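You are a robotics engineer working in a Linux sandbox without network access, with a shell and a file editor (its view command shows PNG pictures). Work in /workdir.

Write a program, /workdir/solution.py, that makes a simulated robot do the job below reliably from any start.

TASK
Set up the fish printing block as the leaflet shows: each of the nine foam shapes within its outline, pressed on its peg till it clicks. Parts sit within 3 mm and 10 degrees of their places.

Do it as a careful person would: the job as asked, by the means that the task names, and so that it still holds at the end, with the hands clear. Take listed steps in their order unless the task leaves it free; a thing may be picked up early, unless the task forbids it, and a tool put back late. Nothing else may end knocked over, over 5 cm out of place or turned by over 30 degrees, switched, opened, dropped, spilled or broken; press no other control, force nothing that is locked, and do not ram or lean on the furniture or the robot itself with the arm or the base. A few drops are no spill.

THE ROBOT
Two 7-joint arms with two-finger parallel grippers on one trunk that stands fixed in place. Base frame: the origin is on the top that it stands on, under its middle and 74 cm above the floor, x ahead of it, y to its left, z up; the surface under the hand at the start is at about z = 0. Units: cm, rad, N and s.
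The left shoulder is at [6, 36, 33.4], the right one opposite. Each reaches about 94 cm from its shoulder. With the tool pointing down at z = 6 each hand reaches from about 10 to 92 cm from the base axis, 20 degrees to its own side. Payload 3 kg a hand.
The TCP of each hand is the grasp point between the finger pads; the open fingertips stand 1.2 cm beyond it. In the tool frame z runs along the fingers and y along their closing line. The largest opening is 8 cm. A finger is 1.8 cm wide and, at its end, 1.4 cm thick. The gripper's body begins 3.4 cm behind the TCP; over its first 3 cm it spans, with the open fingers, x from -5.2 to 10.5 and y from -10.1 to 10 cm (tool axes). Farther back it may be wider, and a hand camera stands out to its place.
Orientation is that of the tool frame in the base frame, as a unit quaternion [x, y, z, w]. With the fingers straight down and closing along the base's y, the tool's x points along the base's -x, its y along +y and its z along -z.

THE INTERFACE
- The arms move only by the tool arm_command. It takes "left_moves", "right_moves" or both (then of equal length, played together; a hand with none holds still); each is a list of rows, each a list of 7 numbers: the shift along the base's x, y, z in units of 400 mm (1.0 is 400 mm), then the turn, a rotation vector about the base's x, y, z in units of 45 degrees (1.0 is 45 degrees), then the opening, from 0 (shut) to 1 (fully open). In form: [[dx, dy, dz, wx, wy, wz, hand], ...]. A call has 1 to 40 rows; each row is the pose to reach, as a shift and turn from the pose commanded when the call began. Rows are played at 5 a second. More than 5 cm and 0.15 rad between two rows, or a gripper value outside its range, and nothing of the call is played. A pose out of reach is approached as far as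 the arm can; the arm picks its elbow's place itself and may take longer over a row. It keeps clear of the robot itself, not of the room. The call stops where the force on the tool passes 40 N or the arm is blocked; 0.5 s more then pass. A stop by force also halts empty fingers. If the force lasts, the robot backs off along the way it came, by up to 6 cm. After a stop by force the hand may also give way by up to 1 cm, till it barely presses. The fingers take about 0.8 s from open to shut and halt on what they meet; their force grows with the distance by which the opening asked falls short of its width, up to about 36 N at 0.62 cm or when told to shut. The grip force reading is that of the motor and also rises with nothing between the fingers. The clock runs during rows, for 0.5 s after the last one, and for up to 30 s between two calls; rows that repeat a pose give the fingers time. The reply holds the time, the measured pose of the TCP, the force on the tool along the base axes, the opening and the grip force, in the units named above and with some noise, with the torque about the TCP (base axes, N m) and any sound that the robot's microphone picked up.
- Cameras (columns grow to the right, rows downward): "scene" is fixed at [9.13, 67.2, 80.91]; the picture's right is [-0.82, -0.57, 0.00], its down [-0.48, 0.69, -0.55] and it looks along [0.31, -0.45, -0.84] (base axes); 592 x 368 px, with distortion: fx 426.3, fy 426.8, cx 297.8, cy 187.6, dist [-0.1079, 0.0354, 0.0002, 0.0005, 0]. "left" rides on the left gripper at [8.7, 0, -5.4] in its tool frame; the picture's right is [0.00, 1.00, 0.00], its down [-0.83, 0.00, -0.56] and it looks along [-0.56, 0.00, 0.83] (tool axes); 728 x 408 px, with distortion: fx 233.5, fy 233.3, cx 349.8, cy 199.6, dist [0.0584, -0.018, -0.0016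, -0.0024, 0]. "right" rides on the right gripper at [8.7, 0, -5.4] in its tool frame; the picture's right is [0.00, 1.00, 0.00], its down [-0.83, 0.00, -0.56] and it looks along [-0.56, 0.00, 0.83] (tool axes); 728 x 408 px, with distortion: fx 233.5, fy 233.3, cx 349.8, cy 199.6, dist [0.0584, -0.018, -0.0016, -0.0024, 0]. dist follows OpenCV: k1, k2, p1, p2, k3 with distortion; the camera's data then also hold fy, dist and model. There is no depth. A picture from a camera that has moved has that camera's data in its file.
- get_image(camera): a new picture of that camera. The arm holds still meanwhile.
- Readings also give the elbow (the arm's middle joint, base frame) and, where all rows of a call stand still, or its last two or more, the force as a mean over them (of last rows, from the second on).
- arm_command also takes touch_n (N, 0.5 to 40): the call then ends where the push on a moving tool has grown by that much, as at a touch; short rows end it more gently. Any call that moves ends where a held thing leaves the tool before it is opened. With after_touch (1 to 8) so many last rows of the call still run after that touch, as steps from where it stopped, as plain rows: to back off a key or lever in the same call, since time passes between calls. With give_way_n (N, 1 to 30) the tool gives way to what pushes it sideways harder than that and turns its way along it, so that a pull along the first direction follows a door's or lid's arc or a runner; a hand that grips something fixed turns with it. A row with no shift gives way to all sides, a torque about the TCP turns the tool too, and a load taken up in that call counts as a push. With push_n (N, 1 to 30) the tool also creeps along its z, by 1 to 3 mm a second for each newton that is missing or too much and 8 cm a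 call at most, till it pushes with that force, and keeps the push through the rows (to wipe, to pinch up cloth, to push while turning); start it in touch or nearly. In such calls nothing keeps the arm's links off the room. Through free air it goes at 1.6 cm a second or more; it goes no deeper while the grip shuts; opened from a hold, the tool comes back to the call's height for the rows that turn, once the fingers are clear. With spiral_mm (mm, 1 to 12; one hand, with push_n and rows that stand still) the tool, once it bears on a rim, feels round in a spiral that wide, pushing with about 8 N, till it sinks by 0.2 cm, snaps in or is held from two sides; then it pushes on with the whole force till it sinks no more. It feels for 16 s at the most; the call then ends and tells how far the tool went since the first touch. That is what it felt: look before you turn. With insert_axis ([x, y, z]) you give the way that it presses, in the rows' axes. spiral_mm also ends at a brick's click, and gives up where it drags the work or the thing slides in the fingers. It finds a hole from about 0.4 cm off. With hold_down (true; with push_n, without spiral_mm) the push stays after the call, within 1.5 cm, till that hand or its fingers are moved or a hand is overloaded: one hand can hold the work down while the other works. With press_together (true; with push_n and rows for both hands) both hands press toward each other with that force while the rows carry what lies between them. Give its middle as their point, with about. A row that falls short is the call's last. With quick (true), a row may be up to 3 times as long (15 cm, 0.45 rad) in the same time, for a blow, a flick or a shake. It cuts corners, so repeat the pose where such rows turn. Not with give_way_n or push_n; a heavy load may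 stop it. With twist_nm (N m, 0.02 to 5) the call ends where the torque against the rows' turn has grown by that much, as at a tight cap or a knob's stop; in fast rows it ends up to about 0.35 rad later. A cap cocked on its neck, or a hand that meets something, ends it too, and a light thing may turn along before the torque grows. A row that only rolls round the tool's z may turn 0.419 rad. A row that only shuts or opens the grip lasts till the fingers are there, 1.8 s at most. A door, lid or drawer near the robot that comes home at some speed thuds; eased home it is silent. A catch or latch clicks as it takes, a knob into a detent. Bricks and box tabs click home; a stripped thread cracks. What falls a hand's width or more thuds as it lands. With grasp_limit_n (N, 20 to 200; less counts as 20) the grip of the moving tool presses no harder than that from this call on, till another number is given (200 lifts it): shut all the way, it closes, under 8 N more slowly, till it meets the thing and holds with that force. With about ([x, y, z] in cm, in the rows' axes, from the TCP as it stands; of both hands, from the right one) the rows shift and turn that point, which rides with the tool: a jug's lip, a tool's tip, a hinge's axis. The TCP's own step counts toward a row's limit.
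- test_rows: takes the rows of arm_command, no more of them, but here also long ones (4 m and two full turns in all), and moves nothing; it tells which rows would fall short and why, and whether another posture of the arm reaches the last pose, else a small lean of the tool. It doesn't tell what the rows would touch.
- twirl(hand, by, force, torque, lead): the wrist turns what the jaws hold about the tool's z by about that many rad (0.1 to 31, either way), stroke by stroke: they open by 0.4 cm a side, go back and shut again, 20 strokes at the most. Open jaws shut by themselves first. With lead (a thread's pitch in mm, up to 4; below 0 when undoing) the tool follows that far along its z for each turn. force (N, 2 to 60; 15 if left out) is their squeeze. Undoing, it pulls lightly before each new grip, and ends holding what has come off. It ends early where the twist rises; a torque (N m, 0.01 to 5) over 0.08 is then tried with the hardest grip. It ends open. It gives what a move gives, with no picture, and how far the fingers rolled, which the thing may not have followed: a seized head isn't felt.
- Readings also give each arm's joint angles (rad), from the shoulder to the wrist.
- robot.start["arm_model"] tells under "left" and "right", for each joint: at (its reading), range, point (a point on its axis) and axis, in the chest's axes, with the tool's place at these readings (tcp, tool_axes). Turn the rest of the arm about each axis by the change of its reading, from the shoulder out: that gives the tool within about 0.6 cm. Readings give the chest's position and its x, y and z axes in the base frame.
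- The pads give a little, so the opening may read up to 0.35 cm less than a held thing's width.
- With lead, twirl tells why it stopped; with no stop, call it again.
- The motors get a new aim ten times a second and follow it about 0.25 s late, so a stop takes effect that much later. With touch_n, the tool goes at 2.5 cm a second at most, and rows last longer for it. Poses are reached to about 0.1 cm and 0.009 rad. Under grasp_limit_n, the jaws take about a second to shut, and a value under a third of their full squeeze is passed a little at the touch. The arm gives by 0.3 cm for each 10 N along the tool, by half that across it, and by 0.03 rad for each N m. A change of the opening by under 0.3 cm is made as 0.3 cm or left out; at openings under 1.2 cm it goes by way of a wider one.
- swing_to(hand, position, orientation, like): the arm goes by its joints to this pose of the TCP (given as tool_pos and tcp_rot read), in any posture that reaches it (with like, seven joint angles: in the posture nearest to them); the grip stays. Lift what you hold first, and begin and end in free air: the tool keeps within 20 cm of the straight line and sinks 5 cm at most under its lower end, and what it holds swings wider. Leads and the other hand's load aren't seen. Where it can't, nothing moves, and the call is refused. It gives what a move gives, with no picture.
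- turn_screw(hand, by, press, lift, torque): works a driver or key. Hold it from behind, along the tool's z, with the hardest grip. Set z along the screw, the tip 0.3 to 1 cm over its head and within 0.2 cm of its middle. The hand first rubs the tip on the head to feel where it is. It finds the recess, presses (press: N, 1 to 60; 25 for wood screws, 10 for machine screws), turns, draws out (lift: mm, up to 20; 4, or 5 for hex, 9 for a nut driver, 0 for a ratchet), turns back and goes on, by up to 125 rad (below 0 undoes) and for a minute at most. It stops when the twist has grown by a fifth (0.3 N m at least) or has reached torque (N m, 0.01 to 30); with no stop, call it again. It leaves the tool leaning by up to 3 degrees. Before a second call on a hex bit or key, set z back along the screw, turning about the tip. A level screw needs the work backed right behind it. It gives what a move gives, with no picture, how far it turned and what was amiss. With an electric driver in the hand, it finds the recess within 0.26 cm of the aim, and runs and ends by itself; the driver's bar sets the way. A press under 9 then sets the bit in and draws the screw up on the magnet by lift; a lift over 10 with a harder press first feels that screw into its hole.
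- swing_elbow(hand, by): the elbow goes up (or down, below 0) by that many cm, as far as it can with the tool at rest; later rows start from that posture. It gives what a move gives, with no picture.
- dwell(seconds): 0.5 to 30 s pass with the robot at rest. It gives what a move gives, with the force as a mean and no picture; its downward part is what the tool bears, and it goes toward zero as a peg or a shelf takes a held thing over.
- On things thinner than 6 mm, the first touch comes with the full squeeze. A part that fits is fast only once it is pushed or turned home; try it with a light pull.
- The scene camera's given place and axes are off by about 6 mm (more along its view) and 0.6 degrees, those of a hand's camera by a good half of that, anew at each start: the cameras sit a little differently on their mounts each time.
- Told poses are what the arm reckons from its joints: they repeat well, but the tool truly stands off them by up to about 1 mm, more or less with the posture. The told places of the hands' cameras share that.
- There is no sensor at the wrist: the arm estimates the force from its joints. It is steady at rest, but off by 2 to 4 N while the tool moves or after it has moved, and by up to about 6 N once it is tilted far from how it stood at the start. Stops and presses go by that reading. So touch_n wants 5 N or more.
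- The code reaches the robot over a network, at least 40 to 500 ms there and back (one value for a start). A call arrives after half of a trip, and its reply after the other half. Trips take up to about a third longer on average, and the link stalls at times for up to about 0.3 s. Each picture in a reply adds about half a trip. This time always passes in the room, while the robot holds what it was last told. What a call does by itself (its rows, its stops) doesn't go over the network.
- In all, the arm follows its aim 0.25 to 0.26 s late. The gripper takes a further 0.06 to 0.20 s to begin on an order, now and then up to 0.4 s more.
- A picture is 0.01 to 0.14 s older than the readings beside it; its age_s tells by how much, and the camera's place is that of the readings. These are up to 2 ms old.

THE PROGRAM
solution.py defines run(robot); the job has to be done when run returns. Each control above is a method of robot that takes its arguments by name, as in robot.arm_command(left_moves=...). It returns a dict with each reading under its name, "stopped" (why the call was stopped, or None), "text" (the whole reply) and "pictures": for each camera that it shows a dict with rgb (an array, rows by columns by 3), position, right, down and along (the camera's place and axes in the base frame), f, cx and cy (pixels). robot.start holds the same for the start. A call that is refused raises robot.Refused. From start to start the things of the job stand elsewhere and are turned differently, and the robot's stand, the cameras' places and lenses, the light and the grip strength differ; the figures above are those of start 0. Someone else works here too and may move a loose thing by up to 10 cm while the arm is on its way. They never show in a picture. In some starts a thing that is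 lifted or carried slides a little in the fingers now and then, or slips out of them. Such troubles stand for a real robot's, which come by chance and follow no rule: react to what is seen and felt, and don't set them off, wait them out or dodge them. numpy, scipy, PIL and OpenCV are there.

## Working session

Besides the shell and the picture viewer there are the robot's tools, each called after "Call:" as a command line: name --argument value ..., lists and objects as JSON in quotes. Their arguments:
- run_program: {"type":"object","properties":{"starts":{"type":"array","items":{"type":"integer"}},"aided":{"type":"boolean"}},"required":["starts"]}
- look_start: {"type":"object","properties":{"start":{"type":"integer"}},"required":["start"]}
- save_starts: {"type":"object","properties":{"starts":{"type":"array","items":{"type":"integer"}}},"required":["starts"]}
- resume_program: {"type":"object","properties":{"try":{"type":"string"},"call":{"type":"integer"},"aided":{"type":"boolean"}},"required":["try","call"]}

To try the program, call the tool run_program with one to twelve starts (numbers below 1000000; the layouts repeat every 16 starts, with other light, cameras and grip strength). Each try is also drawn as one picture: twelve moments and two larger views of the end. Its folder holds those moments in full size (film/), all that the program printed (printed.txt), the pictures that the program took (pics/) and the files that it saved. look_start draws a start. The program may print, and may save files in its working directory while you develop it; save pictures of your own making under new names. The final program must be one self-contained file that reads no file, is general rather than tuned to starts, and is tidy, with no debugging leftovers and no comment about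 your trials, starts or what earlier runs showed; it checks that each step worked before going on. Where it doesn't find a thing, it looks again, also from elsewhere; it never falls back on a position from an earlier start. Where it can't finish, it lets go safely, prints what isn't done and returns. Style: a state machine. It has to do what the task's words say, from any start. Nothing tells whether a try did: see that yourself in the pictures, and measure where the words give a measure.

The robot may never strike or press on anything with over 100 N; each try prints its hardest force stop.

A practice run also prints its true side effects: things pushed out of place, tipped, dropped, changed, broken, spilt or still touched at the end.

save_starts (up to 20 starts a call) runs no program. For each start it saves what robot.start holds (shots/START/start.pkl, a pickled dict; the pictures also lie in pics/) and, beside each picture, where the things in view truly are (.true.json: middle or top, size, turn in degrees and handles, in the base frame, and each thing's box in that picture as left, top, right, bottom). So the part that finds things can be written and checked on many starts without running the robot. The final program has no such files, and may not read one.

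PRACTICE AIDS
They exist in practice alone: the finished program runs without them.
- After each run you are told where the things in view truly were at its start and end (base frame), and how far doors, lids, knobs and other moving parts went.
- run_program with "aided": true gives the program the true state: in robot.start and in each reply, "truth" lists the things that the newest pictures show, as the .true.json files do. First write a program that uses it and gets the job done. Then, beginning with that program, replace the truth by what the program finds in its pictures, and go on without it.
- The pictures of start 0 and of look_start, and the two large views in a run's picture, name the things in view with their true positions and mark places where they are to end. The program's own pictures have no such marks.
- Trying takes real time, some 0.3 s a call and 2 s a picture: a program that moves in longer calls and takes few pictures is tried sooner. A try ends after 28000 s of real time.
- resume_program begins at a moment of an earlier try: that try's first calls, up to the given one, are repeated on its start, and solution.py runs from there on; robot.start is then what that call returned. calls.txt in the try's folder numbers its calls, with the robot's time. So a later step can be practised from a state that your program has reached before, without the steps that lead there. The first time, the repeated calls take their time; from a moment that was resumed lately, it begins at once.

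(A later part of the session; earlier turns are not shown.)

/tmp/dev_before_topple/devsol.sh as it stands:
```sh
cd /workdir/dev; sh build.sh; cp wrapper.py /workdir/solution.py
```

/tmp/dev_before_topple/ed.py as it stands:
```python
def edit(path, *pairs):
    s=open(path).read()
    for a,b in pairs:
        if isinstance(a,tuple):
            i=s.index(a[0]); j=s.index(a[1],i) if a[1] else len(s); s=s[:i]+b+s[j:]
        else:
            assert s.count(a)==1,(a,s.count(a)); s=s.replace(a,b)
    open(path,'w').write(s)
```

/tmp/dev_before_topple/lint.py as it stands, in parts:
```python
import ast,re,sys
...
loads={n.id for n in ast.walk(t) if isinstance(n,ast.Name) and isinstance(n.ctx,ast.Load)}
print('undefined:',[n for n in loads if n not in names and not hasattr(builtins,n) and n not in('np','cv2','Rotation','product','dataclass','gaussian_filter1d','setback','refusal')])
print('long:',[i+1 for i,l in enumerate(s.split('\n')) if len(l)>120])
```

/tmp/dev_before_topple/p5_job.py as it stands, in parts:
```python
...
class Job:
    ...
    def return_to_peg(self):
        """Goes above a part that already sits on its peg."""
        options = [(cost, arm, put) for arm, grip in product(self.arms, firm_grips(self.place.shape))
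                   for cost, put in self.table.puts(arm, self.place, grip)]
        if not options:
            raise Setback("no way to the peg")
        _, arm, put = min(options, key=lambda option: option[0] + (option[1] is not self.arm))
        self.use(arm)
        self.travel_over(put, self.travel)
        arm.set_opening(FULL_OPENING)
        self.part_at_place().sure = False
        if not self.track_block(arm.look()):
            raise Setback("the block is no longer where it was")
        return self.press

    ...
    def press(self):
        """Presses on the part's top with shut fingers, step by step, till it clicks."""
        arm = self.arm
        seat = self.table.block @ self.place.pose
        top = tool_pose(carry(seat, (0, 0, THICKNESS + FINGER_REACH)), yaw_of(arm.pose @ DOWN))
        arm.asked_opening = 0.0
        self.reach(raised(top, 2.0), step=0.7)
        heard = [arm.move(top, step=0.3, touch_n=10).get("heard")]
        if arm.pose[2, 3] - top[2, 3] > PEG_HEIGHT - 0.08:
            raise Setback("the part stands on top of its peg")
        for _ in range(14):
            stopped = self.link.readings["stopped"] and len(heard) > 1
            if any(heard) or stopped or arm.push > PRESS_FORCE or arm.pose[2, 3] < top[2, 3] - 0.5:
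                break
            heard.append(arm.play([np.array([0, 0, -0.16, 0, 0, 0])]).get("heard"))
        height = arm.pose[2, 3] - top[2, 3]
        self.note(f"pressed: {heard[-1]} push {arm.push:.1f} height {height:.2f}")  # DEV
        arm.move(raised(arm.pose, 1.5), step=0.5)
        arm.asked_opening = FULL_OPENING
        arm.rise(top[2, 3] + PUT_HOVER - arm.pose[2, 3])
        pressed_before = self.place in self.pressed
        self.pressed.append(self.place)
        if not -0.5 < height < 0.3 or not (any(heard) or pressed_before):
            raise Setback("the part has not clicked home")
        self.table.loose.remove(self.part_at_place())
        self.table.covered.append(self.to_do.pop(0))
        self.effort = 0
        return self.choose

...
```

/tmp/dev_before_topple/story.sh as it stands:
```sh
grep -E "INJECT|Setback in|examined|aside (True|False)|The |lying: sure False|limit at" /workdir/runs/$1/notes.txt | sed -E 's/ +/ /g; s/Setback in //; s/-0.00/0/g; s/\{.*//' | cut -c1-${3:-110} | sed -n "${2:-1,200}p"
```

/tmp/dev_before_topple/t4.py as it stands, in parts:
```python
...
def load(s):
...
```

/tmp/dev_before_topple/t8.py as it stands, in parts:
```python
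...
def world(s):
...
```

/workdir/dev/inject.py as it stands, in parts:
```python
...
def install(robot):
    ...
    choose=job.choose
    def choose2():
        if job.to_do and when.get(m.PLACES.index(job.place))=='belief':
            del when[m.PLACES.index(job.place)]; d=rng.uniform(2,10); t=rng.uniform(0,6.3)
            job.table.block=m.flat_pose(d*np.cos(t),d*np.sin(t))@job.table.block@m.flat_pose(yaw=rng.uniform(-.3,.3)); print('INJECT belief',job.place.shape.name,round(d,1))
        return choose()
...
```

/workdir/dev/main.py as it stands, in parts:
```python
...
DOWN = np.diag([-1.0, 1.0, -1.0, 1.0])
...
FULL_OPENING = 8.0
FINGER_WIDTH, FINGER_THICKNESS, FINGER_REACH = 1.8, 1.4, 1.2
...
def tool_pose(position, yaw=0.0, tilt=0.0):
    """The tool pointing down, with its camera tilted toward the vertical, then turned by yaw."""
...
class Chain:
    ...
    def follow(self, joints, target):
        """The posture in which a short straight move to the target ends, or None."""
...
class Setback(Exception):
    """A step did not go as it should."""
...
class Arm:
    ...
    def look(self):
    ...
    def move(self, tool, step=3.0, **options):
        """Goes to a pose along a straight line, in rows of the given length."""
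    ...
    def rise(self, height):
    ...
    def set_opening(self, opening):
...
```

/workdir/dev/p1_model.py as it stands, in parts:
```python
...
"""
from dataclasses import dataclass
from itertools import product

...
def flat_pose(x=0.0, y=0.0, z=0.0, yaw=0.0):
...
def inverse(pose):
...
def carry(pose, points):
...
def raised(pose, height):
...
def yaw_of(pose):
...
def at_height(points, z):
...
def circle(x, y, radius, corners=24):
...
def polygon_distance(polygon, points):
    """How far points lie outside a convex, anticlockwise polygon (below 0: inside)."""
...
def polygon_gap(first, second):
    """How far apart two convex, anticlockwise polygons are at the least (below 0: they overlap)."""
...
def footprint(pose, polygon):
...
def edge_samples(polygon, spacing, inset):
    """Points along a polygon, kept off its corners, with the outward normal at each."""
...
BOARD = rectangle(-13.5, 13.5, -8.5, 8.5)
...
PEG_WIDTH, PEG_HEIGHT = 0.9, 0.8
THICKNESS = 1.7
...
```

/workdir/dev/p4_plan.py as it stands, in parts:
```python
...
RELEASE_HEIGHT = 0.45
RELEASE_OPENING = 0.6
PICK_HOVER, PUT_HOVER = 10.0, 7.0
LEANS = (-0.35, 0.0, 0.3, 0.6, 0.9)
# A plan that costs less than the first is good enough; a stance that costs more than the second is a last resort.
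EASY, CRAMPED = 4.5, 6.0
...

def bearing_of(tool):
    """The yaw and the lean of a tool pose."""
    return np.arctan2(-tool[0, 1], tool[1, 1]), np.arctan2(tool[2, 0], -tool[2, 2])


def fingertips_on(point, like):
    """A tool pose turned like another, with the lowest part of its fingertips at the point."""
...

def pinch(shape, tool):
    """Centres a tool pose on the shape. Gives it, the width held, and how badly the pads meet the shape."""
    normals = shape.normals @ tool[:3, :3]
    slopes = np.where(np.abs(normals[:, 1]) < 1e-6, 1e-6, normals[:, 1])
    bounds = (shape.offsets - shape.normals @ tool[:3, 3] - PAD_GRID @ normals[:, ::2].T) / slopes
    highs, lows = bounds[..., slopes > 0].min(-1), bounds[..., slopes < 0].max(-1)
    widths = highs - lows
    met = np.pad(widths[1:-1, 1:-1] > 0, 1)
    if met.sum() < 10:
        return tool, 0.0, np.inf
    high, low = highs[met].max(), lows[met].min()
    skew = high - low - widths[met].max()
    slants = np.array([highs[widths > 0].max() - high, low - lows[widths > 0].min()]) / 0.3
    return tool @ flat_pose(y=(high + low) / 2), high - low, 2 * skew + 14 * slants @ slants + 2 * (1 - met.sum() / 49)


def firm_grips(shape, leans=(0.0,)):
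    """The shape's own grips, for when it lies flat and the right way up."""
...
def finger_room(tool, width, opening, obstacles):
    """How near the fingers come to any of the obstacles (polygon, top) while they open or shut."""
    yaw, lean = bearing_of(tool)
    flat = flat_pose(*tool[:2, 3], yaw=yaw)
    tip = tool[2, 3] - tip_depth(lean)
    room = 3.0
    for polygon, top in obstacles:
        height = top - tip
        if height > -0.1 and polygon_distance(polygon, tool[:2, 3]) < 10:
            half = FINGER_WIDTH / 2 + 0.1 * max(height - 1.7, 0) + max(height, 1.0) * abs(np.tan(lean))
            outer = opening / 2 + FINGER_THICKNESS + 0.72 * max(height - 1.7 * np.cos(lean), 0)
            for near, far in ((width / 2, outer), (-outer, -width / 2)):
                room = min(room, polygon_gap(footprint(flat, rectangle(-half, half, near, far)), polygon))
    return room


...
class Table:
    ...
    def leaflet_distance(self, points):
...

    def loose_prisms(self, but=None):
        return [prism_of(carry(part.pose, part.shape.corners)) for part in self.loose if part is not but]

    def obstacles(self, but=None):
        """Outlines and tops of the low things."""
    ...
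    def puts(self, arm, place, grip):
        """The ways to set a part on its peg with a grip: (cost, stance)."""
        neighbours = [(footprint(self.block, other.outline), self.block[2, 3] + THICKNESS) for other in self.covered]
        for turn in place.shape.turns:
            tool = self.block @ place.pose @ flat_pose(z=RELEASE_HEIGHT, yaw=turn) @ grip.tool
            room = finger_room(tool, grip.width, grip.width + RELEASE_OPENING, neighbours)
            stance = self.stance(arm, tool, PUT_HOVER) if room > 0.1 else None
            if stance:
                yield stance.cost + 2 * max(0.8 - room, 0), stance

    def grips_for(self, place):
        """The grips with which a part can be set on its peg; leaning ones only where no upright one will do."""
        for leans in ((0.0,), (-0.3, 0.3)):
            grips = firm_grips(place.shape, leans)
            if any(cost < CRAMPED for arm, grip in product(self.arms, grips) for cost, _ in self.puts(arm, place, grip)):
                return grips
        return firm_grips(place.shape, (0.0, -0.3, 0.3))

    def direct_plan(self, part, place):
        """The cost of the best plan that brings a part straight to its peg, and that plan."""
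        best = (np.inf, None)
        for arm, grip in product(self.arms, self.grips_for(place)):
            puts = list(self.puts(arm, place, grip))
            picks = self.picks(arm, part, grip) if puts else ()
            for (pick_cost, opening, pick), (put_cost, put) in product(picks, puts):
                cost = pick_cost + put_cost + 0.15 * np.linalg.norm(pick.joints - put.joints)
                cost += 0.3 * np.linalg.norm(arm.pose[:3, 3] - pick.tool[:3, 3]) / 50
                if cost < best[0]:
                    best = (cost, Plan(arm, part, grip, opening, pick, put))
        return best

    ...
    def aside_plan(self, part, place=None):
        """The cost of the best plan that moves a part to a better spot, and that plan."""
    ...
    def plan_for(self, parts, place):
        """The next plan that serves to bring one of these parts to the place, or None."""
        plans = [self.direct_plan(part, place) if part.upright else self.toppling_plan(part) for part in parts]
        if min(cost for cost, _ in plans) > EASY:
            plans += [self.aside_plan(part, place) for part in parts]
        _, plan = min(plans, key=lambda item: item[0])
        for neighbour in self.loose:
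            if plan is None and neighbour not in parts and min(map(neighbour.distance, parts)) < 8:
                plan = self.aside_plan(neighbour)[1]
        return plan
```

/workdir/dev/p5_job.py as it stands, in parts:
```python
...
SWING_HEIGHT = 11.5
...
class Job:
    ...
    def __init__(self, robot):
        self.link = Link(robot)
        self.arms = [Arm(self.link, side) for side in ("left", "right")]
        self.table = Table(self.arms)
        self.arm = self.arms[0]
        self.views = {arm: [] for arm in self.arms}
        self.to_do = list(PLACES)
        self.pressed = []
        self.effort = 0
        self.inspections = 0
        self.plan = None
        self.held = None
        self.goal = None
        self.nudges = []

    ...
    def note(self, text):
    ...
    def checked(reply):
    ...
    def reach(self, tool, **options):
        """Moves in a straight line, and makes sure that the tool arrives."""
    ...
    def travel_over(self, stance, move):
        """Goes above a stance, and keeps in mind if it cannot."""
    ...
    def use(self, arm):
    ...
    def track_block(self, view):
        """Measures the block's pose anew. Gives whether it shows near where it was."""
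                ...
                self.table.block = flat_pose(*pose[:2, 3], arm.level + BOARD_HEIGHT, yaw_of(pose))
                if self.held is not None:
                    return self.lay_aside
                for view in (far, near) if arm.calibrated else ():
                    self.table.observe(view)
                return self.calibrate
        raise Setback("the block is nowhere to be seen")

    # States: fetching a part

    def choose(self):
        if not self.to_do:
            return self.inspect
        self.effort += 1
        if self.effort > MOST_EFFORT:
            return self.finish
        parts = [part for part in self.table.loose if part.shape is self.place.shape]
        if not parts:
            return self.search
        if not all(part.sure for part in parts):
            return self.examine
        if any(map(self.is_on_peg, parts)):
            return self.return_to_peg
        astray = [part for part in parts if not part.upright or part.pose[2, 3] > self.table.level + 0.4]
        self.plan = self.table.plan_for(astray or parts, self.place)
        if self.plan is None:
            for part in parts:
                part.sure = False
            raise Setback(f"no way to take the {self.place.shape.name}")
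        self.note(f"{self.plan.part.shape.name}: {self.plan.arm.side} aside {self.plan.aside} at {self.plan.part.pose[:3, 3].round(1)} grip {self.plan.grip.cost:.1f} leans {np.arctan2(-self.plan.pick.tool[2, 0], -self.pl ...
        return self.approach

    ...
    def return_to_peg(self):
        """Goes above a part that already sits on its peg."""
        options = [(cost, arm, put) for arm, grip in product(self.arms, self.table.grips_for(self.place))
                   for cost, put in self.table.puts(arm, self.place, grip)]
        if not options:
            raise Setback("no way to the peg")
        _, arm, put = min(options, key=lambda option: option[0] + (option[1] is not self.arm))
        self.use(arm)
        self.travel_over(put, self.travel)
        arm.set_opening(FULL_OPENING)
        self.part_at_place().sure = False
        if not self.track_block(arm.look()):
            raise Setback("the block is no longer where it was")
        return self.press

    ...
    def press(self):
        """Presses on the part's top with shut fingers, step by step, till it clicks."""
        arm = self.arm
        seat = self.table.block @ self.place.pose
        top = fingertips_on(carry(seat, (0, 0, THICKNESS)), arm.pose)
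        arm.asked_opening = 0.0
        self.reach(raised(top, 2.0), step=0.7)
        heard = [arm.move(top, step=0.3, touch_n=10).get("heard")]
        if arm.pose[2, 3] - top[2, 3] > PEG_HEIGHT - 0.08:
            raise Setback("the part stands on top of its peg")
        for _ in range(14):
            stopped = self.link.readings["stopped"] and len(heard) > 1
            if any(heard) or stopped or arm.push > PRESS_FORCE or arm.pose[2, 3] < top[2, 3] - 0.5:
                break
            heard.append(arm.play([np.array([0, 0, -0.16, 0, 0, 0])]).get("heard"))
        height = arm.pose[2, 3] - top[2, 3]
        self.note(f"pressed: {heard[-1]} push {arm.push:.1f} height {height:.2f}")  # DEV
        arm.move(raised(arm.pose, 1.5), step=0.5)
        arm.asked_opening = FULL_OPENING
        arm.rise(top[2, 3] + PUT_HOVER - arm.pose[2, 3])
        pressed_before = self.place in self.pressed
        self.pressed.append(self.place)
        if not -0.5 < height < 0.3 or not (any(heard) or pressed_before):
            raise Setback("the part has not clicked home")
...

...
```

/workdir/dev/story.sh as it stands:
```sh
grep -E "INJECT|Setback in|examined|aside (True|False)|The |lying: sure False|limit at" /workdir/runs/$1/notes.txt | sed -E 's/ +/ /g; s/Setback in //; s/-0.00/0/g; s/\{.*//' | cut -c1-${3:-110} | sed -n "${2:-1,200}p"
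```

```bash
cd /workdir/dev; cat > e.py <<'EOF'
from ed import edit
edit('p1_model.py',('from dataclasses import dataclass\n','from copy import copy\nfrom dataclasses import dataclass\n'))
edit('p4_plan.py',
(('def bearing_of(tool):','def pinch('),''),
('''    yaw, lean = bearing_of(tool)
    flat = flat_pose(*tool[:2, 3], yaw=yaw)
''','''    lean = np.arctan2(tool[2, 0], -tool[2, 2])
    flat = flat_pose(*tool[:2, 3], yaw=np.arctan2(-tool[0, 1], tool[1, 1]))
'''),
(('    def grips_for(self, place):','    def direct_plan('),''),
('product(self.arms, self.grips_for(place)):','product(self.arms, firm_grips(part.shape)):'),
('''RELEASE_OPENING = 0.6
''','''RELEASE_OPENING = 0.6
PEG_OPENING = 2.0
'''),
('''        neighbours = [(footprint(self.block, other.outline), self.block[2, 3] + THICKNESS) for other in self.covered]
''','''        neighbours = [(footprint(self.block, other.outline), self.block[2, 3] + THICKNESS)
                      for other in PLACES if other in self.covered + PLACES[:PLACES.index(place)]]
'''),
('''                plan = self.aside_plan(neighbour)[1]
        return plan
''','''                plan = self.aside_plan(neighbour)[1]
        return plan

    # How the block can be brought within reach

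    def reaches(self, places):
        """Whether the arms can get at each of these pegs without being cramped."""
        return all(any(cost < CRAMPED for arm, grip in product(self.arms, firm_grips(place.shape))
                       for cost, _ in self.puts(arm, place, grip)) for place in places)

    def helpful_shifts(self, places):
        """Shifts of the block over bare table that bring these pegs within reach, the shortest first."""
        rim, trial = footprint(self.block, BOARD), copy(self)
        for shift in np.vstack([circle(0, 0, length, 12) for length in (3.0, 4.5, 6.5, 9.0)]):
            trial.block = flat_pose(*shift) @ self.block
            bare = all(polygon_gap(rim + share * shift, polygon) >= min(polygon_gap(rim, polygon), 1.0)
                       for (polygon, _), share in product(self.loose_prisms(), (0.3, 0.6, 1.0)))
            border = at_height(edge_samples(rim + shift, 1.0, 0.0)[0], self.level)
            if bare and self.leaflet_distance(border).min() > 1.0 and self.robot_distance(border).min() > 0:
                if trial.reaches(places):
                    yield shift

    def pulling_plan(self, places):
        """An arm, its stance on a free peg, and the shift that brings these pegs within reach; or None."""
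        for shift in self.helpful_shifts(places):
            best = (np.inf, None)
            for arm, place, quarter in product(self.arms, places, range(4)):
                peg = carry(self.block, (*place.peg, FINGER_REACH + 0.2))
                tool = tool_pose(peg, yaw_of(self.block) + quarter * np.pi / 2)
                roomy = finger_room(tool, PEG_WIDTH + 0.6, PEG_OPENING, self.obstacles()) > 0.2
                first, last = (self.stance(arm, pose, PUT_HOVER) if roomy else None
                               for pose in (tool, flat_pose(*shift) @ tool))
                if first and last and arm.chain.follow(first.joints, last.tool) is not None:
                    ahead, beside, _ = carry(flat_pose(yaw=-np.arctan2(*shift[::-1])), peg - self.block[:3, 3])
                    cost = first.cost + last.cost + abs(beside) - 0.2 * ahead
                    if cost < best[0]:
                        best = (cost, (arm, first, shift))
            if best[1]:
                return best[1]
        return None
'''),
('''    def loose_prisms(self''','''    def robot_distance(self, points):
        """How far points on the table are from the feet of the stand and of the arms."""
        feet = [(np.zeros(2), 6.0)] + [(arm.chain.shoulder[:2], 10.0) for arm in self.arms]
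        return np.min([np.linalg.norm(points[:, :2] - foot, axis=1) - radius for foot, radius in feet], axis=0)

    def loose_prisms(self'''),
)
edit('p5_job.py',
('product(self.arms, self.table.grips_for(self.place))','product(self.arms, firm_grips(self.place.shape))'),
('''        top = fingertips_on(carry(seat, (0, 0, THICKNESS)), arm.pose)
''','''        top = tool_pose(carry(seat, (0, 0, THICKNESS + FINGER_REACH)), yaw_of(arm.pose @ DOWN))
'''),
('''    # States: fetching a part
''','''    def pull_block(self):
        """Slides the block a little by a free peg, so that the hands can get at all of them."""
        arm, stance, shift = self.pull
        self.use(arm)
        self.travel_over(stance, self.travel)
        in_block = inverse(self.table.block) @ stance.tool
        if not self.track_block(arm.look()):
            raise Setback("the block is no longer where it was")
        tool = self.table.block @ in_block
        arm.asked_opening = PEG_OPENING
        self.reach(raised(tool, 2.5), step=1.0)
        self.reach(tool, step=0.5, touch_n=10)
        arm.set_opening(0.0)
        stopped = abs(arm.opening - PEG_WIDTH) > 0.3 or arm.move(flat_pose(*shift) @ tool, step=0.3)["stopped"]
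        arm.set_opening(PEG_OPENING)
        if stopped:
            raise Setback("the block has not come along")
        self.table.block = flat_pose(*shift) @ self.table.block
        self.checked(arm.rise(SWING_HEIGHT - arm.pose[2, 3]))
        arm.set_opening(FULL_OPENING)
        return self.locate

    # States: fetching a part
'''),
('''        self.plan = None
        self.held = None
''','''        self.plan = None
        self.pull = None
        self.held = None
'''),
('''        if any(map(self.is_on_peg, parts)):
            return self.return_to_peg
''','''        if any(map(self.is_on_peg, parts)):
            return self.return_to_peg
        self.pull = None if self.table.reaches(self.to_do) else self.table.pulling_plan(self.to_do)
        if self.pull:
            self.note(f"The block is pulled by {self.pull[2].round(1)} at {self.pull[1].tool[:2, 3].round(1)}")  # DEV
            return self.pull_block
'''))
EOF
python e.py; sh devsol.sh; python lint.py; cat > w4.py <<'EOF'
from t8 import *
rng=np.random.default_rng(int(sys.argv[1])); n=bad0=bad1=0
if sys.argv[1]=='1':
  for s in range(16,32):
    link,T=world(s); t0=time.time(); ok=T.reaches(PLACES); t0=time.time()-t0
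    print(s,ok,'%.1fs'%t0,max(min(c for a in T.arms for g in firm_grips(pl.shape) for c,_ in T.puts(a,pl,g)) for pl in PLACES).round(1),end='; ')
for trial in range(int(sys.argv[2])):
    s=16+trial%16; link,T=world(s); B=T.block.copy()
    for _ in range(500):
        d=rng.uniform(4,10); t=rng.uniform(0,6.283); T.block=flat_pose(d*np.cos(t),d*np.sin(t))@B
        poly=footprint(T.block,BOARD)
        if polygon_distance(poly,np.array([0,0.]))<6 or min(polygon_distance(poly,np.array([6,y])) for y in(36.,-36.))<9: continue
        if T.leaflet_distance(at_height(poly,0)).min()<0.3: continue
        if min(polygon_gap(poly,o) for o,_ in T.loose_prisms())>0.0: break
    else: continue
    n+=1
    if T.reaches(PLACES): continue
    bad0+=1; t0=time.time(); p=T.pulling_plan(PLACES); bad1+=p is None
    print(s,T.block[:2,3].round(),p and (p[0].side,carry(inverse(T.block),p[1].tool[:3,3])[:2].round(1),p[1].cost.round(1),p[2].round(1)),'%.0fs'%(time.time()-t0),flush=True)
print('n',n,'bad',bad0,'no pull',bad1)
EOF
for i in 1 2; do timeout 550 python w4.py $i 160 > /tmp/w4_$i.txt 2>&1 & done; wait; cat /tmp/w4_?.txt | sed 's/np.float64//g; s/array//g' | cut -c1-400
```

```text
used once: []
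undefined: ['copy']
long: []
16 True 0.1s 1.4; 17 True 0.1s 1.9; 18 True 0.0s 1.3; 19 True 0.0s 1.3; 20 True 0.0s 1.5; 21 True 0.4s 1.3; 22 True 0.0s 1.3; 23 True 0.1s 1.7; 24 True 0.0s 1.2; 25 True 0.1s 1.2; 26 True 0.0s 1.2; 27 True 0.0s 1.2; 28 True 0.0s 1.5; 29 True 0.1s 1.6; 30 True 0.1s 1.2; 31 True 0.1s 1.5; 17 [18.  3.] ('right', ([ 0.4, -4.6]), (0.5), ([3., 0.])) 1s
25 [ 17. -14.] ('left', ([3.6, 0. ]), (0.0), ([3., 0.])) 1s
16 [21.  2.] ('right', ([0., 0.]), (0.6), ([3., 0.])) 1s
17 [16. -6.] ('left', ([ 0.4, -4.6]), (0.4), ([3., 0.])) 1s
31 [ 17. -10.] ('left', ([-0.,  0.]), (0.5), ([2.6, 1.5])) 1s
21 [22.  7.] ('right', ([0., 0.]), (0.3), ([3., 0.])) 1s
31 [ 19. -16.] ('left', ([8.2, 0. ]), (0.2), ([4.5, 7.8])) 5s
23 [20. -0.] ('left', ([-11. ,   3.1]), (0.3), ([3., 0.])) 1s
31 [ 18. -13.] ('left', ([8.2, 0. ]), (0.4), ([2.3, 3.9])) 4s
21 [20. 10.] ('right', ([ 0., -0.]), (0.2), ([3., 0.])) 1s
31 [ 18. -17.] ('left', ([8.2, 0. ]), (0.2), ([4.5, 7.8])) 4s
23 [21.  4.] ('right', ([-6.2,  0. ]), (0.3), ([3., 0.])) 1s
25 [ 19. -13.] ('left', ([3.7, 0. ]), (0.0), ([3., 0.])) 1s
17 [17. -0.] ('right', ([ 0.4, -4.6]), (0.7), ([3., 0.])) 1s
21 [18. 16.] ('right', ([ 0., -0.]), (0.1), ([-0., -3.])) 2s
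31 [15. -6.] ('left', ([ 0.4, -4.6]), (0.4), ([3., 0.])) 1s
17 [18.  0.] ('right', ([ 0.4, -4.6]), (0.6), ([3., 0.])) 1s
31 [ 22. -17.] ('left', ([8.2, 0. ]), (0.1), ([3.3, 5.6])) 3s
n 160 bad 18 no pull 0
21 [22.  4.] ('right', ([0., 0.]), (0.5), ([3., 0.])) 1s
31 [16. -4.] ('left', ([ 0.4, -4.6]), (0.4), ([ 1.5, -2.6])) 1s
17 [15. -3.] ('left', ([ 0.4, -4.6]), (0.7), ([4.5, 0. ])) 1s
31 [16. -8.] ('left', ([-0.,  0.]), (0.8), ([3., 0.])) 1s
16 [21.  6.] ('right', ([0., 0.]), (0.4), ([3., 0.])) 1s
31 [13. -6.] ('left', ([ 0.4, -4.6]), (0.5), ([4.5, 0. ])) 1s
16 [22.  8.] ('right', ([ 0., -0.]), (0.3), ([3., 0.])) 1s
21 [20. 16.] ('right', ([0., 0.]), (0.0), ([-1.5, -2.6])) 2s
23 [20.  4.] ('right', ([-6.2,  0. ]), (0.3), ([3., 0.])) 1s
31 [ 23. -18.] ('left', ([ 0., -0.]), (0.0), ([0., 9.])) 3s
31 [19. -2.] ('left', ([ 0.4, -4.6]), (0.4), ([3., 0.])) 1s
21 [20. 11.] ('right', ([0., 0.]), (0.2), ([3., 0.])) 1s
31 [ 26. -15.] ('left', ([-0.,  0.]), (0.0), ([-3.2,  5.6])) 2s
31 [15. -6.] ('left', ([ 0.4, -4.6]), (0.4), ([3., 0.])) 1s
23 [21. -1.] ('left', ([0., 0.]), (0.7), ([2.6, 1.5])) 1s
16 [20.  5.] ('right', ([0., 0.]), (0.4), ([3., 0.])) 1s
20 [17. -4.] ('left', ([0., 0.]), (1.0), ([3., 0.])) 1s
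31 [19. -2.] ('left', ([0., 0.]), (1.0), ([3., 0.])) 1s
n 160 bad 18 no pull 0
```

```bash
cd /workdir/dev; sed -i "s/'dataclass',/'dataclass','copy',/" lint.py; cat > e.py <<'EOF'
from ed import edit
edit('inject.py',
('''    def choose2():
''','''    shove=[kinds.get('shove')]
    def choose2():
        if shove[0] and job.to_do:
            shove[0]=False; T=job.table
            def shifts(places):
                rim=m.footprint(T.block,m.BOARD); trial=m.copy(T)
                for _ in range(400):
                    d=rng.uniform(3,9); t=rng.uniform(0,6.3); s=np.array([d*np.cos(t),d*np.sin(t)]); trial.block=m.flat_pose(*s)@T.block
                    border=m.at_height(m.edge_samples(rim+s,1.0,0.0)[0],0)
                    if T.robot_distance(border).min()>0 and T.leaflet_distance(border).min()>1 and all(m.polygon_gap(rim+k*s,p)>0.3 for p,_ in T.loose_prisms() for k in(.5,1)) and not trial.reaches(places): yield s
            T.helpful_shifts=shifts; job.pull=T.pulling_plan(job.to_do); del T.helpful_shifts
            if job.pull: print('INJECT shove',job.pull[2].round(1)); return job.pull_block
'''))
EOF
python e.py; echo '{"kinds":["side"],"n":4,"places":[3,5,6,7,8,1],"shove":true}' > scenario.json; sh devsol.sh; python lint.py
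```

```text
used once: []
undefined: []
long: []
```

Call:
run_program --starts '[49,47,53]' --aided true

```text
start 49: the program ran to its end; ended at 1207 s after 665 calls; force stops 1, the hardest at 40 N; side effects: none; picture: runs/026_start49/film.png
truly, at the start (base frame, cm): printing block middle [23.3, 0.0, 1.7], turned 94.0 degrees; fish head middle [40.9, -19.7, 0.9], turned 115.0 degrees; yellow stripe middle [46.1, 11.0, 0.9], turned 59.0 degrees; red stripe middle [37.4, -29.1, 0.9], turned -86.0 degrees; green stripe middle [37.9, 25.8, 0.9], turned -79.0 degrees; fish tail middle [18.1, 28.6, 0.9], turned 177.0 degrees; large fin middle [26.6, -36.9, 0.9], turned -93.0 degrees; small fin middle [16.5, 19.9, 0.9], turned -18.0 degrees; bubble middle [38.5, -1.8, 0.9], turned -135.0 degrees; bubble middle [36.4, -13.7, 0.9], turned -11.0 degrees; printing block leaflet middle [63.6, 0.1, 13.3], turned -84.0 degrees
truly, at the end (base frame, cm): printing block middle [18.9, 1.5, 1.7], turned 94.0 degrees; fish head middle [19.4, -5.2, 3.5], turned 94.0 degrees; yellow stripe middle [19.1, -1.6, 3.5], turned 93.0 degrees; red stripe middle [18.9, 1.5, 3.5], turned 94.0 degrees; green stripe middle [18.7, 5.1, 3.5], turned 94.0 degrees; fish tail middle [18.3, 9.7, 3.5], turned 94.0 degrees; large fin middle [14.2, 1.5, 3.5], turned -86.0 degrees; small fin middle [23.5, 2.2, 3.5], turned 93.0 degrees; bubble middle [13.7, -6.7, 3.5], turned 44.0 degrees; bubble middle [16.6, -9.7, 3.5], turned -57.0 degrees
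INJECT shove [-6.3 -0.4]
 66.8 s pull_block: the block has not come along
 80.7 s The block is pulled by [3. 0.] at [20.9 2.3]
 170.1 s grasp: the arm fell short
 190.5 s grasp: the arm fell short
 209.9 s grasp: the arm fell short
.. 11 lines
INJECT side small fin [ 47. -16. 14.]
INJECT side bubble [ 33. -28. 13.]
1207.3 s All nine shapes are pressed home.

start 47: the program ran to its end; ended at 1663 s after 675 calls; force stops 2, the hardest at 100 N; side effects: none; picture: runs/026_start47/film.png
truly, at the start (base frame, cm): printing block middle [22.1, -8.7, 1.7], turned 62.0 degrees; fish head middle [42.2, -5.9, 0.9], turned 145.0 degrees; yellow stripe middle [27.7, 16.3, 0.9], turned 31.0 degrees; red stripe middle [34.1, -42.4, 0.9], turned 106.0 degrees; green stripe middle [50.6, 30.5, 0.9], turned 18.0 degrees; fish tail middle [40.8, 10.1, 0.9], turned 178.0 degrees; large fin middle [26.8, -34.7, 0.9], turned -157.0 degrees; small fin middle [40.5, 26.9, 0.9], turned 31.0 degrees; bubble middle [43.1, -18.3, 0.9], turned 113.0 degrees; bubble middle [51.4, -15.3, 0.9], turned 114.0 degrees; printing block leaflet middle [66.2, -10.4, 13.3], turned -87.0 degrees
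truly, at the end (base frame, cm): printing block middle [21.1, -9.6, 1.7], turned 62.0 degrees; fish head middle [18.0, -15.4, 3.5], turned 62.0 degrees; yellow stripe middle [19.7, -12.2, 3.5], turned 62.0 degrees; red stripe middle [21.1, -9.6, 3.5], turned 62.0 degrees; green stripe middle [22.9, -6.3, 3.5], turned 63.0 degrees; fish tail middle [25.0, -2.3, 3.5], turned 62.0 degrees; large fin middle [17.2, -7.0, 3.5], turned -118.0 degrees; small fin middle [25.4, -11.4, 3.5], turned 61.0 degrees; bubble middle [42.1, 57.0, 1.3], turned 38.0 degrees; bubble middle [37.9, -15.0, 0.9], turned -27.0 degrees
INJECT shove [-3.1 -4.7]
 74.2 s The block is pulled by [2.3 3.9] at [23.1 -6.1]
INJECT side tail [33. 3. 13.]
 REFUSED swing_to it found no way there; nothing moved
 REFUSED swing_to it found no way there; nothing moved
 REFUSED swing_to it found no way there; nothing moved
.. 63 lines
 REFUSED swing_to it found no way there; nothing moved
1635.9 s carry: no free way
1663.3 s Not done: bubble, bubble

start 53: the program ran to its end; ended at 1358 s after 659 calls; force stops 0; side effects: none; picture: runs/026_start53/film.png
truly, at the start (base frame, cm): printing block middle [25.4, 9.5, 1.7], turned 35.0 degrees; fish head middle [49.1, -19.2, 0.9], turned -47.0 degrees; yellow stripe middle [46.4, 30.5, 0.9], turned -140.0 degrees; red stripe middle [37.6, -19.5, 0.9], turned 164.0 degrees; green stripe middle [29.6, 29.8, 0.9], turned -132.0 degrees; fish tail middle [46.7, 14.1, 0.9], turned -90.0 degrees; large fin middle [41.5, -33.2, 0.9], turned 41.0 degrees; small fin middle [38.6, 29.2, 0.9], turned -7.0 degrees; bubble middle [22.0, -17.3, 0.9], turned 146.0 degrees; bubble middle [51.0, -27.5, 0.9], turned 46.0 degrees; printing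 block leaflet middle [66.7, -5.3, 13.3], turned -95.0 degrees
truly, at the end (base frame, cm): printing block middle [21.6, 10.0, 1.7], turned 34.0 degrees; fish head middle [16.2, 6.3, 3.5], turned 35.0 degrees; yellow stripe middle [19.1, 8.3, 3.5], turned 34.0 degrees; red stripe middle [21.6, 10.0, 3.5], turned 34.0 degrees; green stripe middle [24.7, 12.1, 3.5], turned 34.0 degrees; fish tail middle [28.4, 14.7, 3.5], turned 34.0 degrees; large fin middle [19.3, 14.1, 3.5], turned -146.0 degrees; small fin middle [24.6, 6.5, 3.5], turned -146.0 degrees; bubble middle [10.8, 6.4, 3.5], turned 86.0 degrees; bubble middle [11.9, 10.4, 3.5], turned 48.0 degrees
INJECT shove [-6.9 0.7]
 92.7 s The block is pulled by [3. 0.] at [18.7 10.1]
 REFUSED swing_to it found no way there; nothing moved
 REFUSED swing_to it found no way there; nothing moved
 REFUSED swing_to it found no way there; nothing moved
 230.5 s carry: no free way
.. 20 lines
1221.8 s grasp: the arm fell short
1252.1 s grasp: the arm fell short
1358.2 s All nine shapes are pressed home.
```

```bash
cd /workdir/dev; sh story.sh 026_start47 1,70 130; grep -n "limit at" ../runs/026_start47/notes.txt | cut -c1-260
```

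```text
INJECT shove [-3.1 -4.7]
 74.2 s The block is pulled by [2.3 3.9] at [23.1 -6.1]
 101.9 s head: left aside False at [42. -5.8 0. ] grip 0.0 leans 0 0
 133.6 s tail: left aside False at [40.8 10.3 -0. ] grip 0.0 leans 0 0
INJECT side tail [33. 3. 13.]
 158.9 s carry: injected drop
 192.7 s examined: views 4 share 0.92 at [31.48 14.58 1.89] tilt 90 low -0.04
 192.7 s tail: right aside False at [32.4 14.7 1.9] grip 0.0 leans 0 9.00
 210.7 s tail: right aside False at [33.6 15.1 -0. ] grip 0.0 leans 0 0
 239.6 s yellow stripe: left aside False at [27.1 17.9 -0. ] grip 0.0 leans 0 0
 251.5 s approach: no free way
 267.4 s yellow stripe: right aside True at [27.1 17.6 0. ] grip 0.0 leans 0 0
 290.8 s yellow stripe: left aside False at [34.3 8.4 -0. ] grip 0.0 leans 0 0
 336.1 s red stripe: right aside False at [ 34. -42.6 0. ] grip 0.0 leans 0 0
 233 swing r t 362.7 [56.59, -79.98, 49.08] F [3.6, 11.1, -0.9] op 5.54 41.8 
 362.7 s carry: stopped (right hand): the force on the tool passed its limit at 100 N (the readings are from after the stop); the 
 377.0 s red stripe: left aside False at [ 41. -30.2 -0. ] grip 0.0 leans 0 0
 413.6 s green stripe: left aside False at [50.8 30.6 -0. ] grip 0.0 leans 0 0
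 446.1 s small fin: left aside False at [40.5 27. 0. ] grip 0.0 leans 0 0
 476.7 s large fin: left aside True at [ 26.9 -34.8 0. ] grip 1.4 leans 0.35 0.35
INJECT side large fin [38. 21. 17.]
 508.7 s carry: injected drop
 548.2 s examined: views 4 share 0.93 at [21.45 11.15 2. ] tilt 90 low -0.04
 548.2 s large fin: right aside False at [21.7 10.3 2. ] grip 0.0 leans 0 9.00
 562.1 s large fin: right aside False at [22.3 9.2 -0. ] grip 0.0 leans 0 0
 385 arm_c r t 593.3 [17.1, -6.94, 5.56] F [0.9, 1.0, 2.8] op 0.0 0.1 
 595.6 s bubble: left aside False at [ 43.3 -18.5 0. ] grip 0.0 leans 0 0
INJECT side bubble [39. 17. 13.]
 654.3 s carry: injected drop
 668.3 s bubble: left aside False at [ 51.5 -15.6 0. ] grip 0.0 leans 0 0
 714.9 s carry: no free way
 748.4 s bubble: left aside False at [ 38. -12. 0.] grip 0.0 leans 0 0
 801.4 s carry: no free way
 834.6 s bubble: left aside False at [ 38. -15. 0.] grip 0.0 leans 0 0
 879.8 s carry: no free way
 911.9 s bubble: left aside False at [ 41. -12.1 0. ] grip 0.0 leans 0 0
 957.5 s carry: no free way
 984.9 s bubble: left aside False at [ 35. -18.1 0. ] grip 0.0 leans 0.00 0
1033.8 s carry: no free way
1061.0 s bubble: left aside False at [ 38. -15. 0.] grip 0.0 leans 0 0
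1108.8 s carry: no free way
1136.2 s bubble: left aside False at [ 41.1 -12. 0. ] grip 0.0 leans 0.00 0
1183.7 s carry: no free way
1213.6 s bubble: left aside False at [ 38.1 -18.1 0. ] grip 0.0 leans 0 0
1262.9 s carry: no free way
1290.5 s bubble: left aside False at [41. -9. 0.] grip 0.0 leans 0 0
1338.5 s carry: no free way
1368.2 s bubble: left aside False at [ 35. -18. 0.] grip 0.0 leans 0.00 0
1414.7 s carry: no free way
1440.9 s bubble: left aside False at [41.1 -8.9 0. ] grip 0.0 leans 0 0
1491.2 s carry: no free way
1515.8 s bubble: left aside False at [ 38.1 -15.1 0. ] grip 0.0 leans 0 0
1566.5 s carry: no free way
1590.1 s bubble: left aside False at [ 37.9 -15. 0. ] grip 0.0 leans 0 0
1635.9 s carry: no free way
168:   233 swing r t 362.7 [56.59, -79.98, 49.08] F [3.6, 11.1, -0.9] op 5.54 41.8 {'stopped (right hand)': 'the force on the tool passed its limit at 100 N (the readings are from'}
169: 362.7 s  Setback in carry: stopped (right hand): the force on the tool passed its limit at 100 N (the readings are from after the stop); the commanded pose is now the measured one
292:   385 arm_c r t 593.3 [17.1, -6.94, 5.56] F [0.9, 1.0, 2.8] op 0.0 0.1 {'heard': 'snap', 'stopped in row 1 (right hand)': 'the force on the tool passed its limit at 40 N (the readings are from '}
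```

```bash
cd /workdir/dev; sed -n 150,172p ../runs/026_start47/notes.txt | cut -c1-200; python v2.py 026_start47 219 238 | cut -c1-230; python - <<'EOF'
import pickle,numpy as np
np.set_printoptions(precision=2,suppress=True)
start,log=pickle.load(open('/workdir/runs/026_start47/log.pkl','rb'))
for i in range(228,235):
    n,k,r=log[i]
    if n=='swing_to': print(i,np.array(k['position']),np.array(k['like']))
print(log[233][2]['text'])
EOF
```

```text
 318.5 s  block moved [-0.02 -0.03  0.01]
 318.5 s  lower
 322.5 s  lowered [-0.07  0.03  0.46] push 1.7
 325.7 s  check_seat
   pic 210
 325.7 s  block moved [ 0.    0.02 -0.  ]
 325.7 s  seat: 0.99
 325.7 s  press
   217 arm_c l t 333.5 [19.72, -12.25, 5.57] F [-3.0, 10.5, 25.7] op 0.0 30.9 {'heard': 'snap'}
 333.5 s  pressed: snap push 25.7 height 0.04
 336.1 s  choose
 336.1 s  red stripe: right aside False at [ 34.  -42.6   0. ] grip 0.0 leans -0.00 -0.00
 336.1 s  approach
   pic 226
 350.1 s  lying: sure True share 0.95 socket 0.00
 350.1 s  grasp
 355.6 s  carry
 356.8 s  no glide
   233 swing r t 362.7 [56.59, -79.98, 49.08] F [3.6, 11.1, -0.9] op 5.54 41.8 {'stopped (right hand)': 'the force on the tool passed its limit at 100 N (the readings are from'}
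 362.7 s  Setback in carry: stopped (right hand): the force on the tool passed its limit at 100 N (the readings are from after the stop); the commanded pose is now the measured one
 362.7 s  recover
 362.7 s  lay_aside
 362.7 s  carry
219 arm_c l 4 336.1 [19.71, -12.22, 12.59] F [-0.4, 0.7, 0.1] op 7.99 q [ 1.01  0.23  0.27  2.4  -0.13  0.52 -0.68]  
220 swing l 0 339.0 [50.08, 17.03, 32.11] F [-0.1, 1.5, 0.7] op 7.99 q [ 0.29 -0.19  0.13  2.31 -0.06  1.02 -0.56]  
221 swing l 0 341.7 [39.02, 50.99, 49.91] F [0.4, -1.1, 1.1] op 7.99 q [-0.43 -0.61  0.    2.22  0.    1.53 -0.43]  
222 swing r 0 344.8 [46.15, -35.9, 25.01] F [-0.1, -1.8, -0.4] op 6.29 q [ 0.48 -0.04 -0.75  2.36  0.59  1.4  -0.16]  
223 swing r 0 347.3 [48.28, -31.56, 18.38] F [-0.3, 0.2, 0.7] op 6.29 q [ 1.54  0.52 -1.65  2.51  1.17  1.25  0.12]  
224 swing r 0 348.9 [33.95, -42.59, 11.7] F [2.0, 1.3, 1.2] op 6.29 q [ 1.82  1.01 -1.64  2.95  1.38  1.03  0.19]  
225 arm_c r 2 350.1 [33.96, -42.59, 11.69] F [1.8, 0.8, 1.1] op 7.99 q [ 1.82  1.01 -1.64  2.95  1.38  1.03  0.19]  
226 pic approach ([34.1, -42.4, 0.9], 106.0, 0) block ([21.1, -9.5, 1.7], 62.0) est [21.17 -9.58  2.6 ] 61.3
227 arm_c r 5 351.9 [34.08, -42.35, 4.69] F [1.7, -0.1, -0.9] op 7.99 q [ 1.58  0.95 -1.28  2.88  1.66  0.91  0.05]  
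228 arm_c r 4 353.7 [34.15, -42.36, 1.67] F [0.8, 0.6, 0.0] op 7.99 q [ 1.49  1.   -1.14  2.83  1.78  0.9   0.  ]  
229 arm_c r 2 355.6 [34.15, -42.35, 1.66] F [0.8, 0.7, 0.1] op 5.54 q [ 1.49  1.   -1.14  2.83  1.78  0.9   0.  ]  
230 arm_c r 3 356.8 [34.1, -42.38, 7.24] F [0.0, 1.6, -1.6] op 5.54 q [ 1.68  0.95 -1.41  2.91  1.55  0.93  0.11]  
231 arm_c r 3 358.1 [34.12, -42.38, 11.56] F [1.0, 1.7, -0.9] op 5.54 q [ 1.83  0.97 -1.64  2.95  1.37  1.    0.2 ]  
232 swing r 0 361.1 [60.77, -60.09, 30.48] F [0.3, -0.4, -0.7] op 5.54 q [ 0.97  0.28 -1.5   2.24  1.45  0.75  0.04]  
233 swing r 0 362.7 [56.59, -79.98, 49.08] F [3.6, 11.1, -0.9] op 5.54 q [ 0.7   0.01 -1.51  1.97  1.51  0.68  0.01] stopped (right hand): the force on the tool passed its limit at 100 N (the readings are fr 
234 arm_c r 1 363.6 [56.52, -79.94, 49.08] F [0.7, 9.4, 0.1] op 5.54 q [ 0.71 -0.01 -1.51  1.97  1.49  0.67  0.02]  
235 arm_c r 1 364.4 [56.52, -79.94, 49.08] F [0.7, 9.6, 0.1] op 5.54 q [ 0.71 -0.01 -1.51  1.97  1.49  0.67  0.02]  
236 swing r 0 366.5 [56.54, -53.15, 24.89] F [1.0, 0.4, 0.2] op 5.54 q [ 0.93 -0.07 -1.3   2.4   0.57  0.55  0.61]  
237 swing r 0 368.6 [41.01, -29.83, 11.6] F [0.2, 0.8, 0.0] op 5.54 q [ 1.19 -0.15 -1.11  2.86 -0.38  0.37  1.23]  
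238 arm_c r 20 373.9 [41.02, -30.18, 1.81] F [1.1, 1.7, 0.2] op 5.54 q [ 0.82  0.39 -0.41  2.7   1.11  0.17  0.12]  
232 [ 60.78 -60.18  30.48] [ 0.97  0.32 -1.52  2.24  1.48  0.79  0.04]
233 [  13.87 -102.22   78.56] [ 0.11 -0.34 -1.4   1.53  1.59  0.58 -0.13]
t: 362.7
left_tool_pos: [39.07, 50.91, 49.93]
left_tcp_rot: [0.001, 1.0, -0.001, -0.002]
left_ft_force: [-0.3, -0.3, 1.9]
left_ft_torque: [-0.03, -0.16, -0.13]
left_opening: 7.99
left_grip_force: 0.1
left_joint angles: [-0.426, -0.606, 0.002, 2.218, 0.0, 1.532, -0.426]
left_elbow: [-4.21, 31.39, 64.1]
right_tool_pos: [56.59, -79.98, 49.08]
right_tcp_rot: [0.659, 0.485, 0.431, 0.38]
right_ft_force: [3.6, 11.1, -0.9]
right_ft_torque: [-0.11, -0.01, -0.08]
right_opening: 5.54
right_grip_force: 41.8
right_joint angles: [0.705, 0.01, -1.513, 1.965, 1.515, 0.675, 0.009]
right_elbow: [11.91, -41.8, 65.0]
chest position: [0.01, 0.0, 33.4]
chest axes: [[1.0, -0.0005, -0.0002], [0.0005, 1.0, -0.0002], [0.0002, 0.0002, 1.0]]
stops so far: 1, the hardest at 100 N
stopped (right hand): the force on the tool passed its limit at 100 N (the readings are from after the stop); the commanded pose is now the measured one
```

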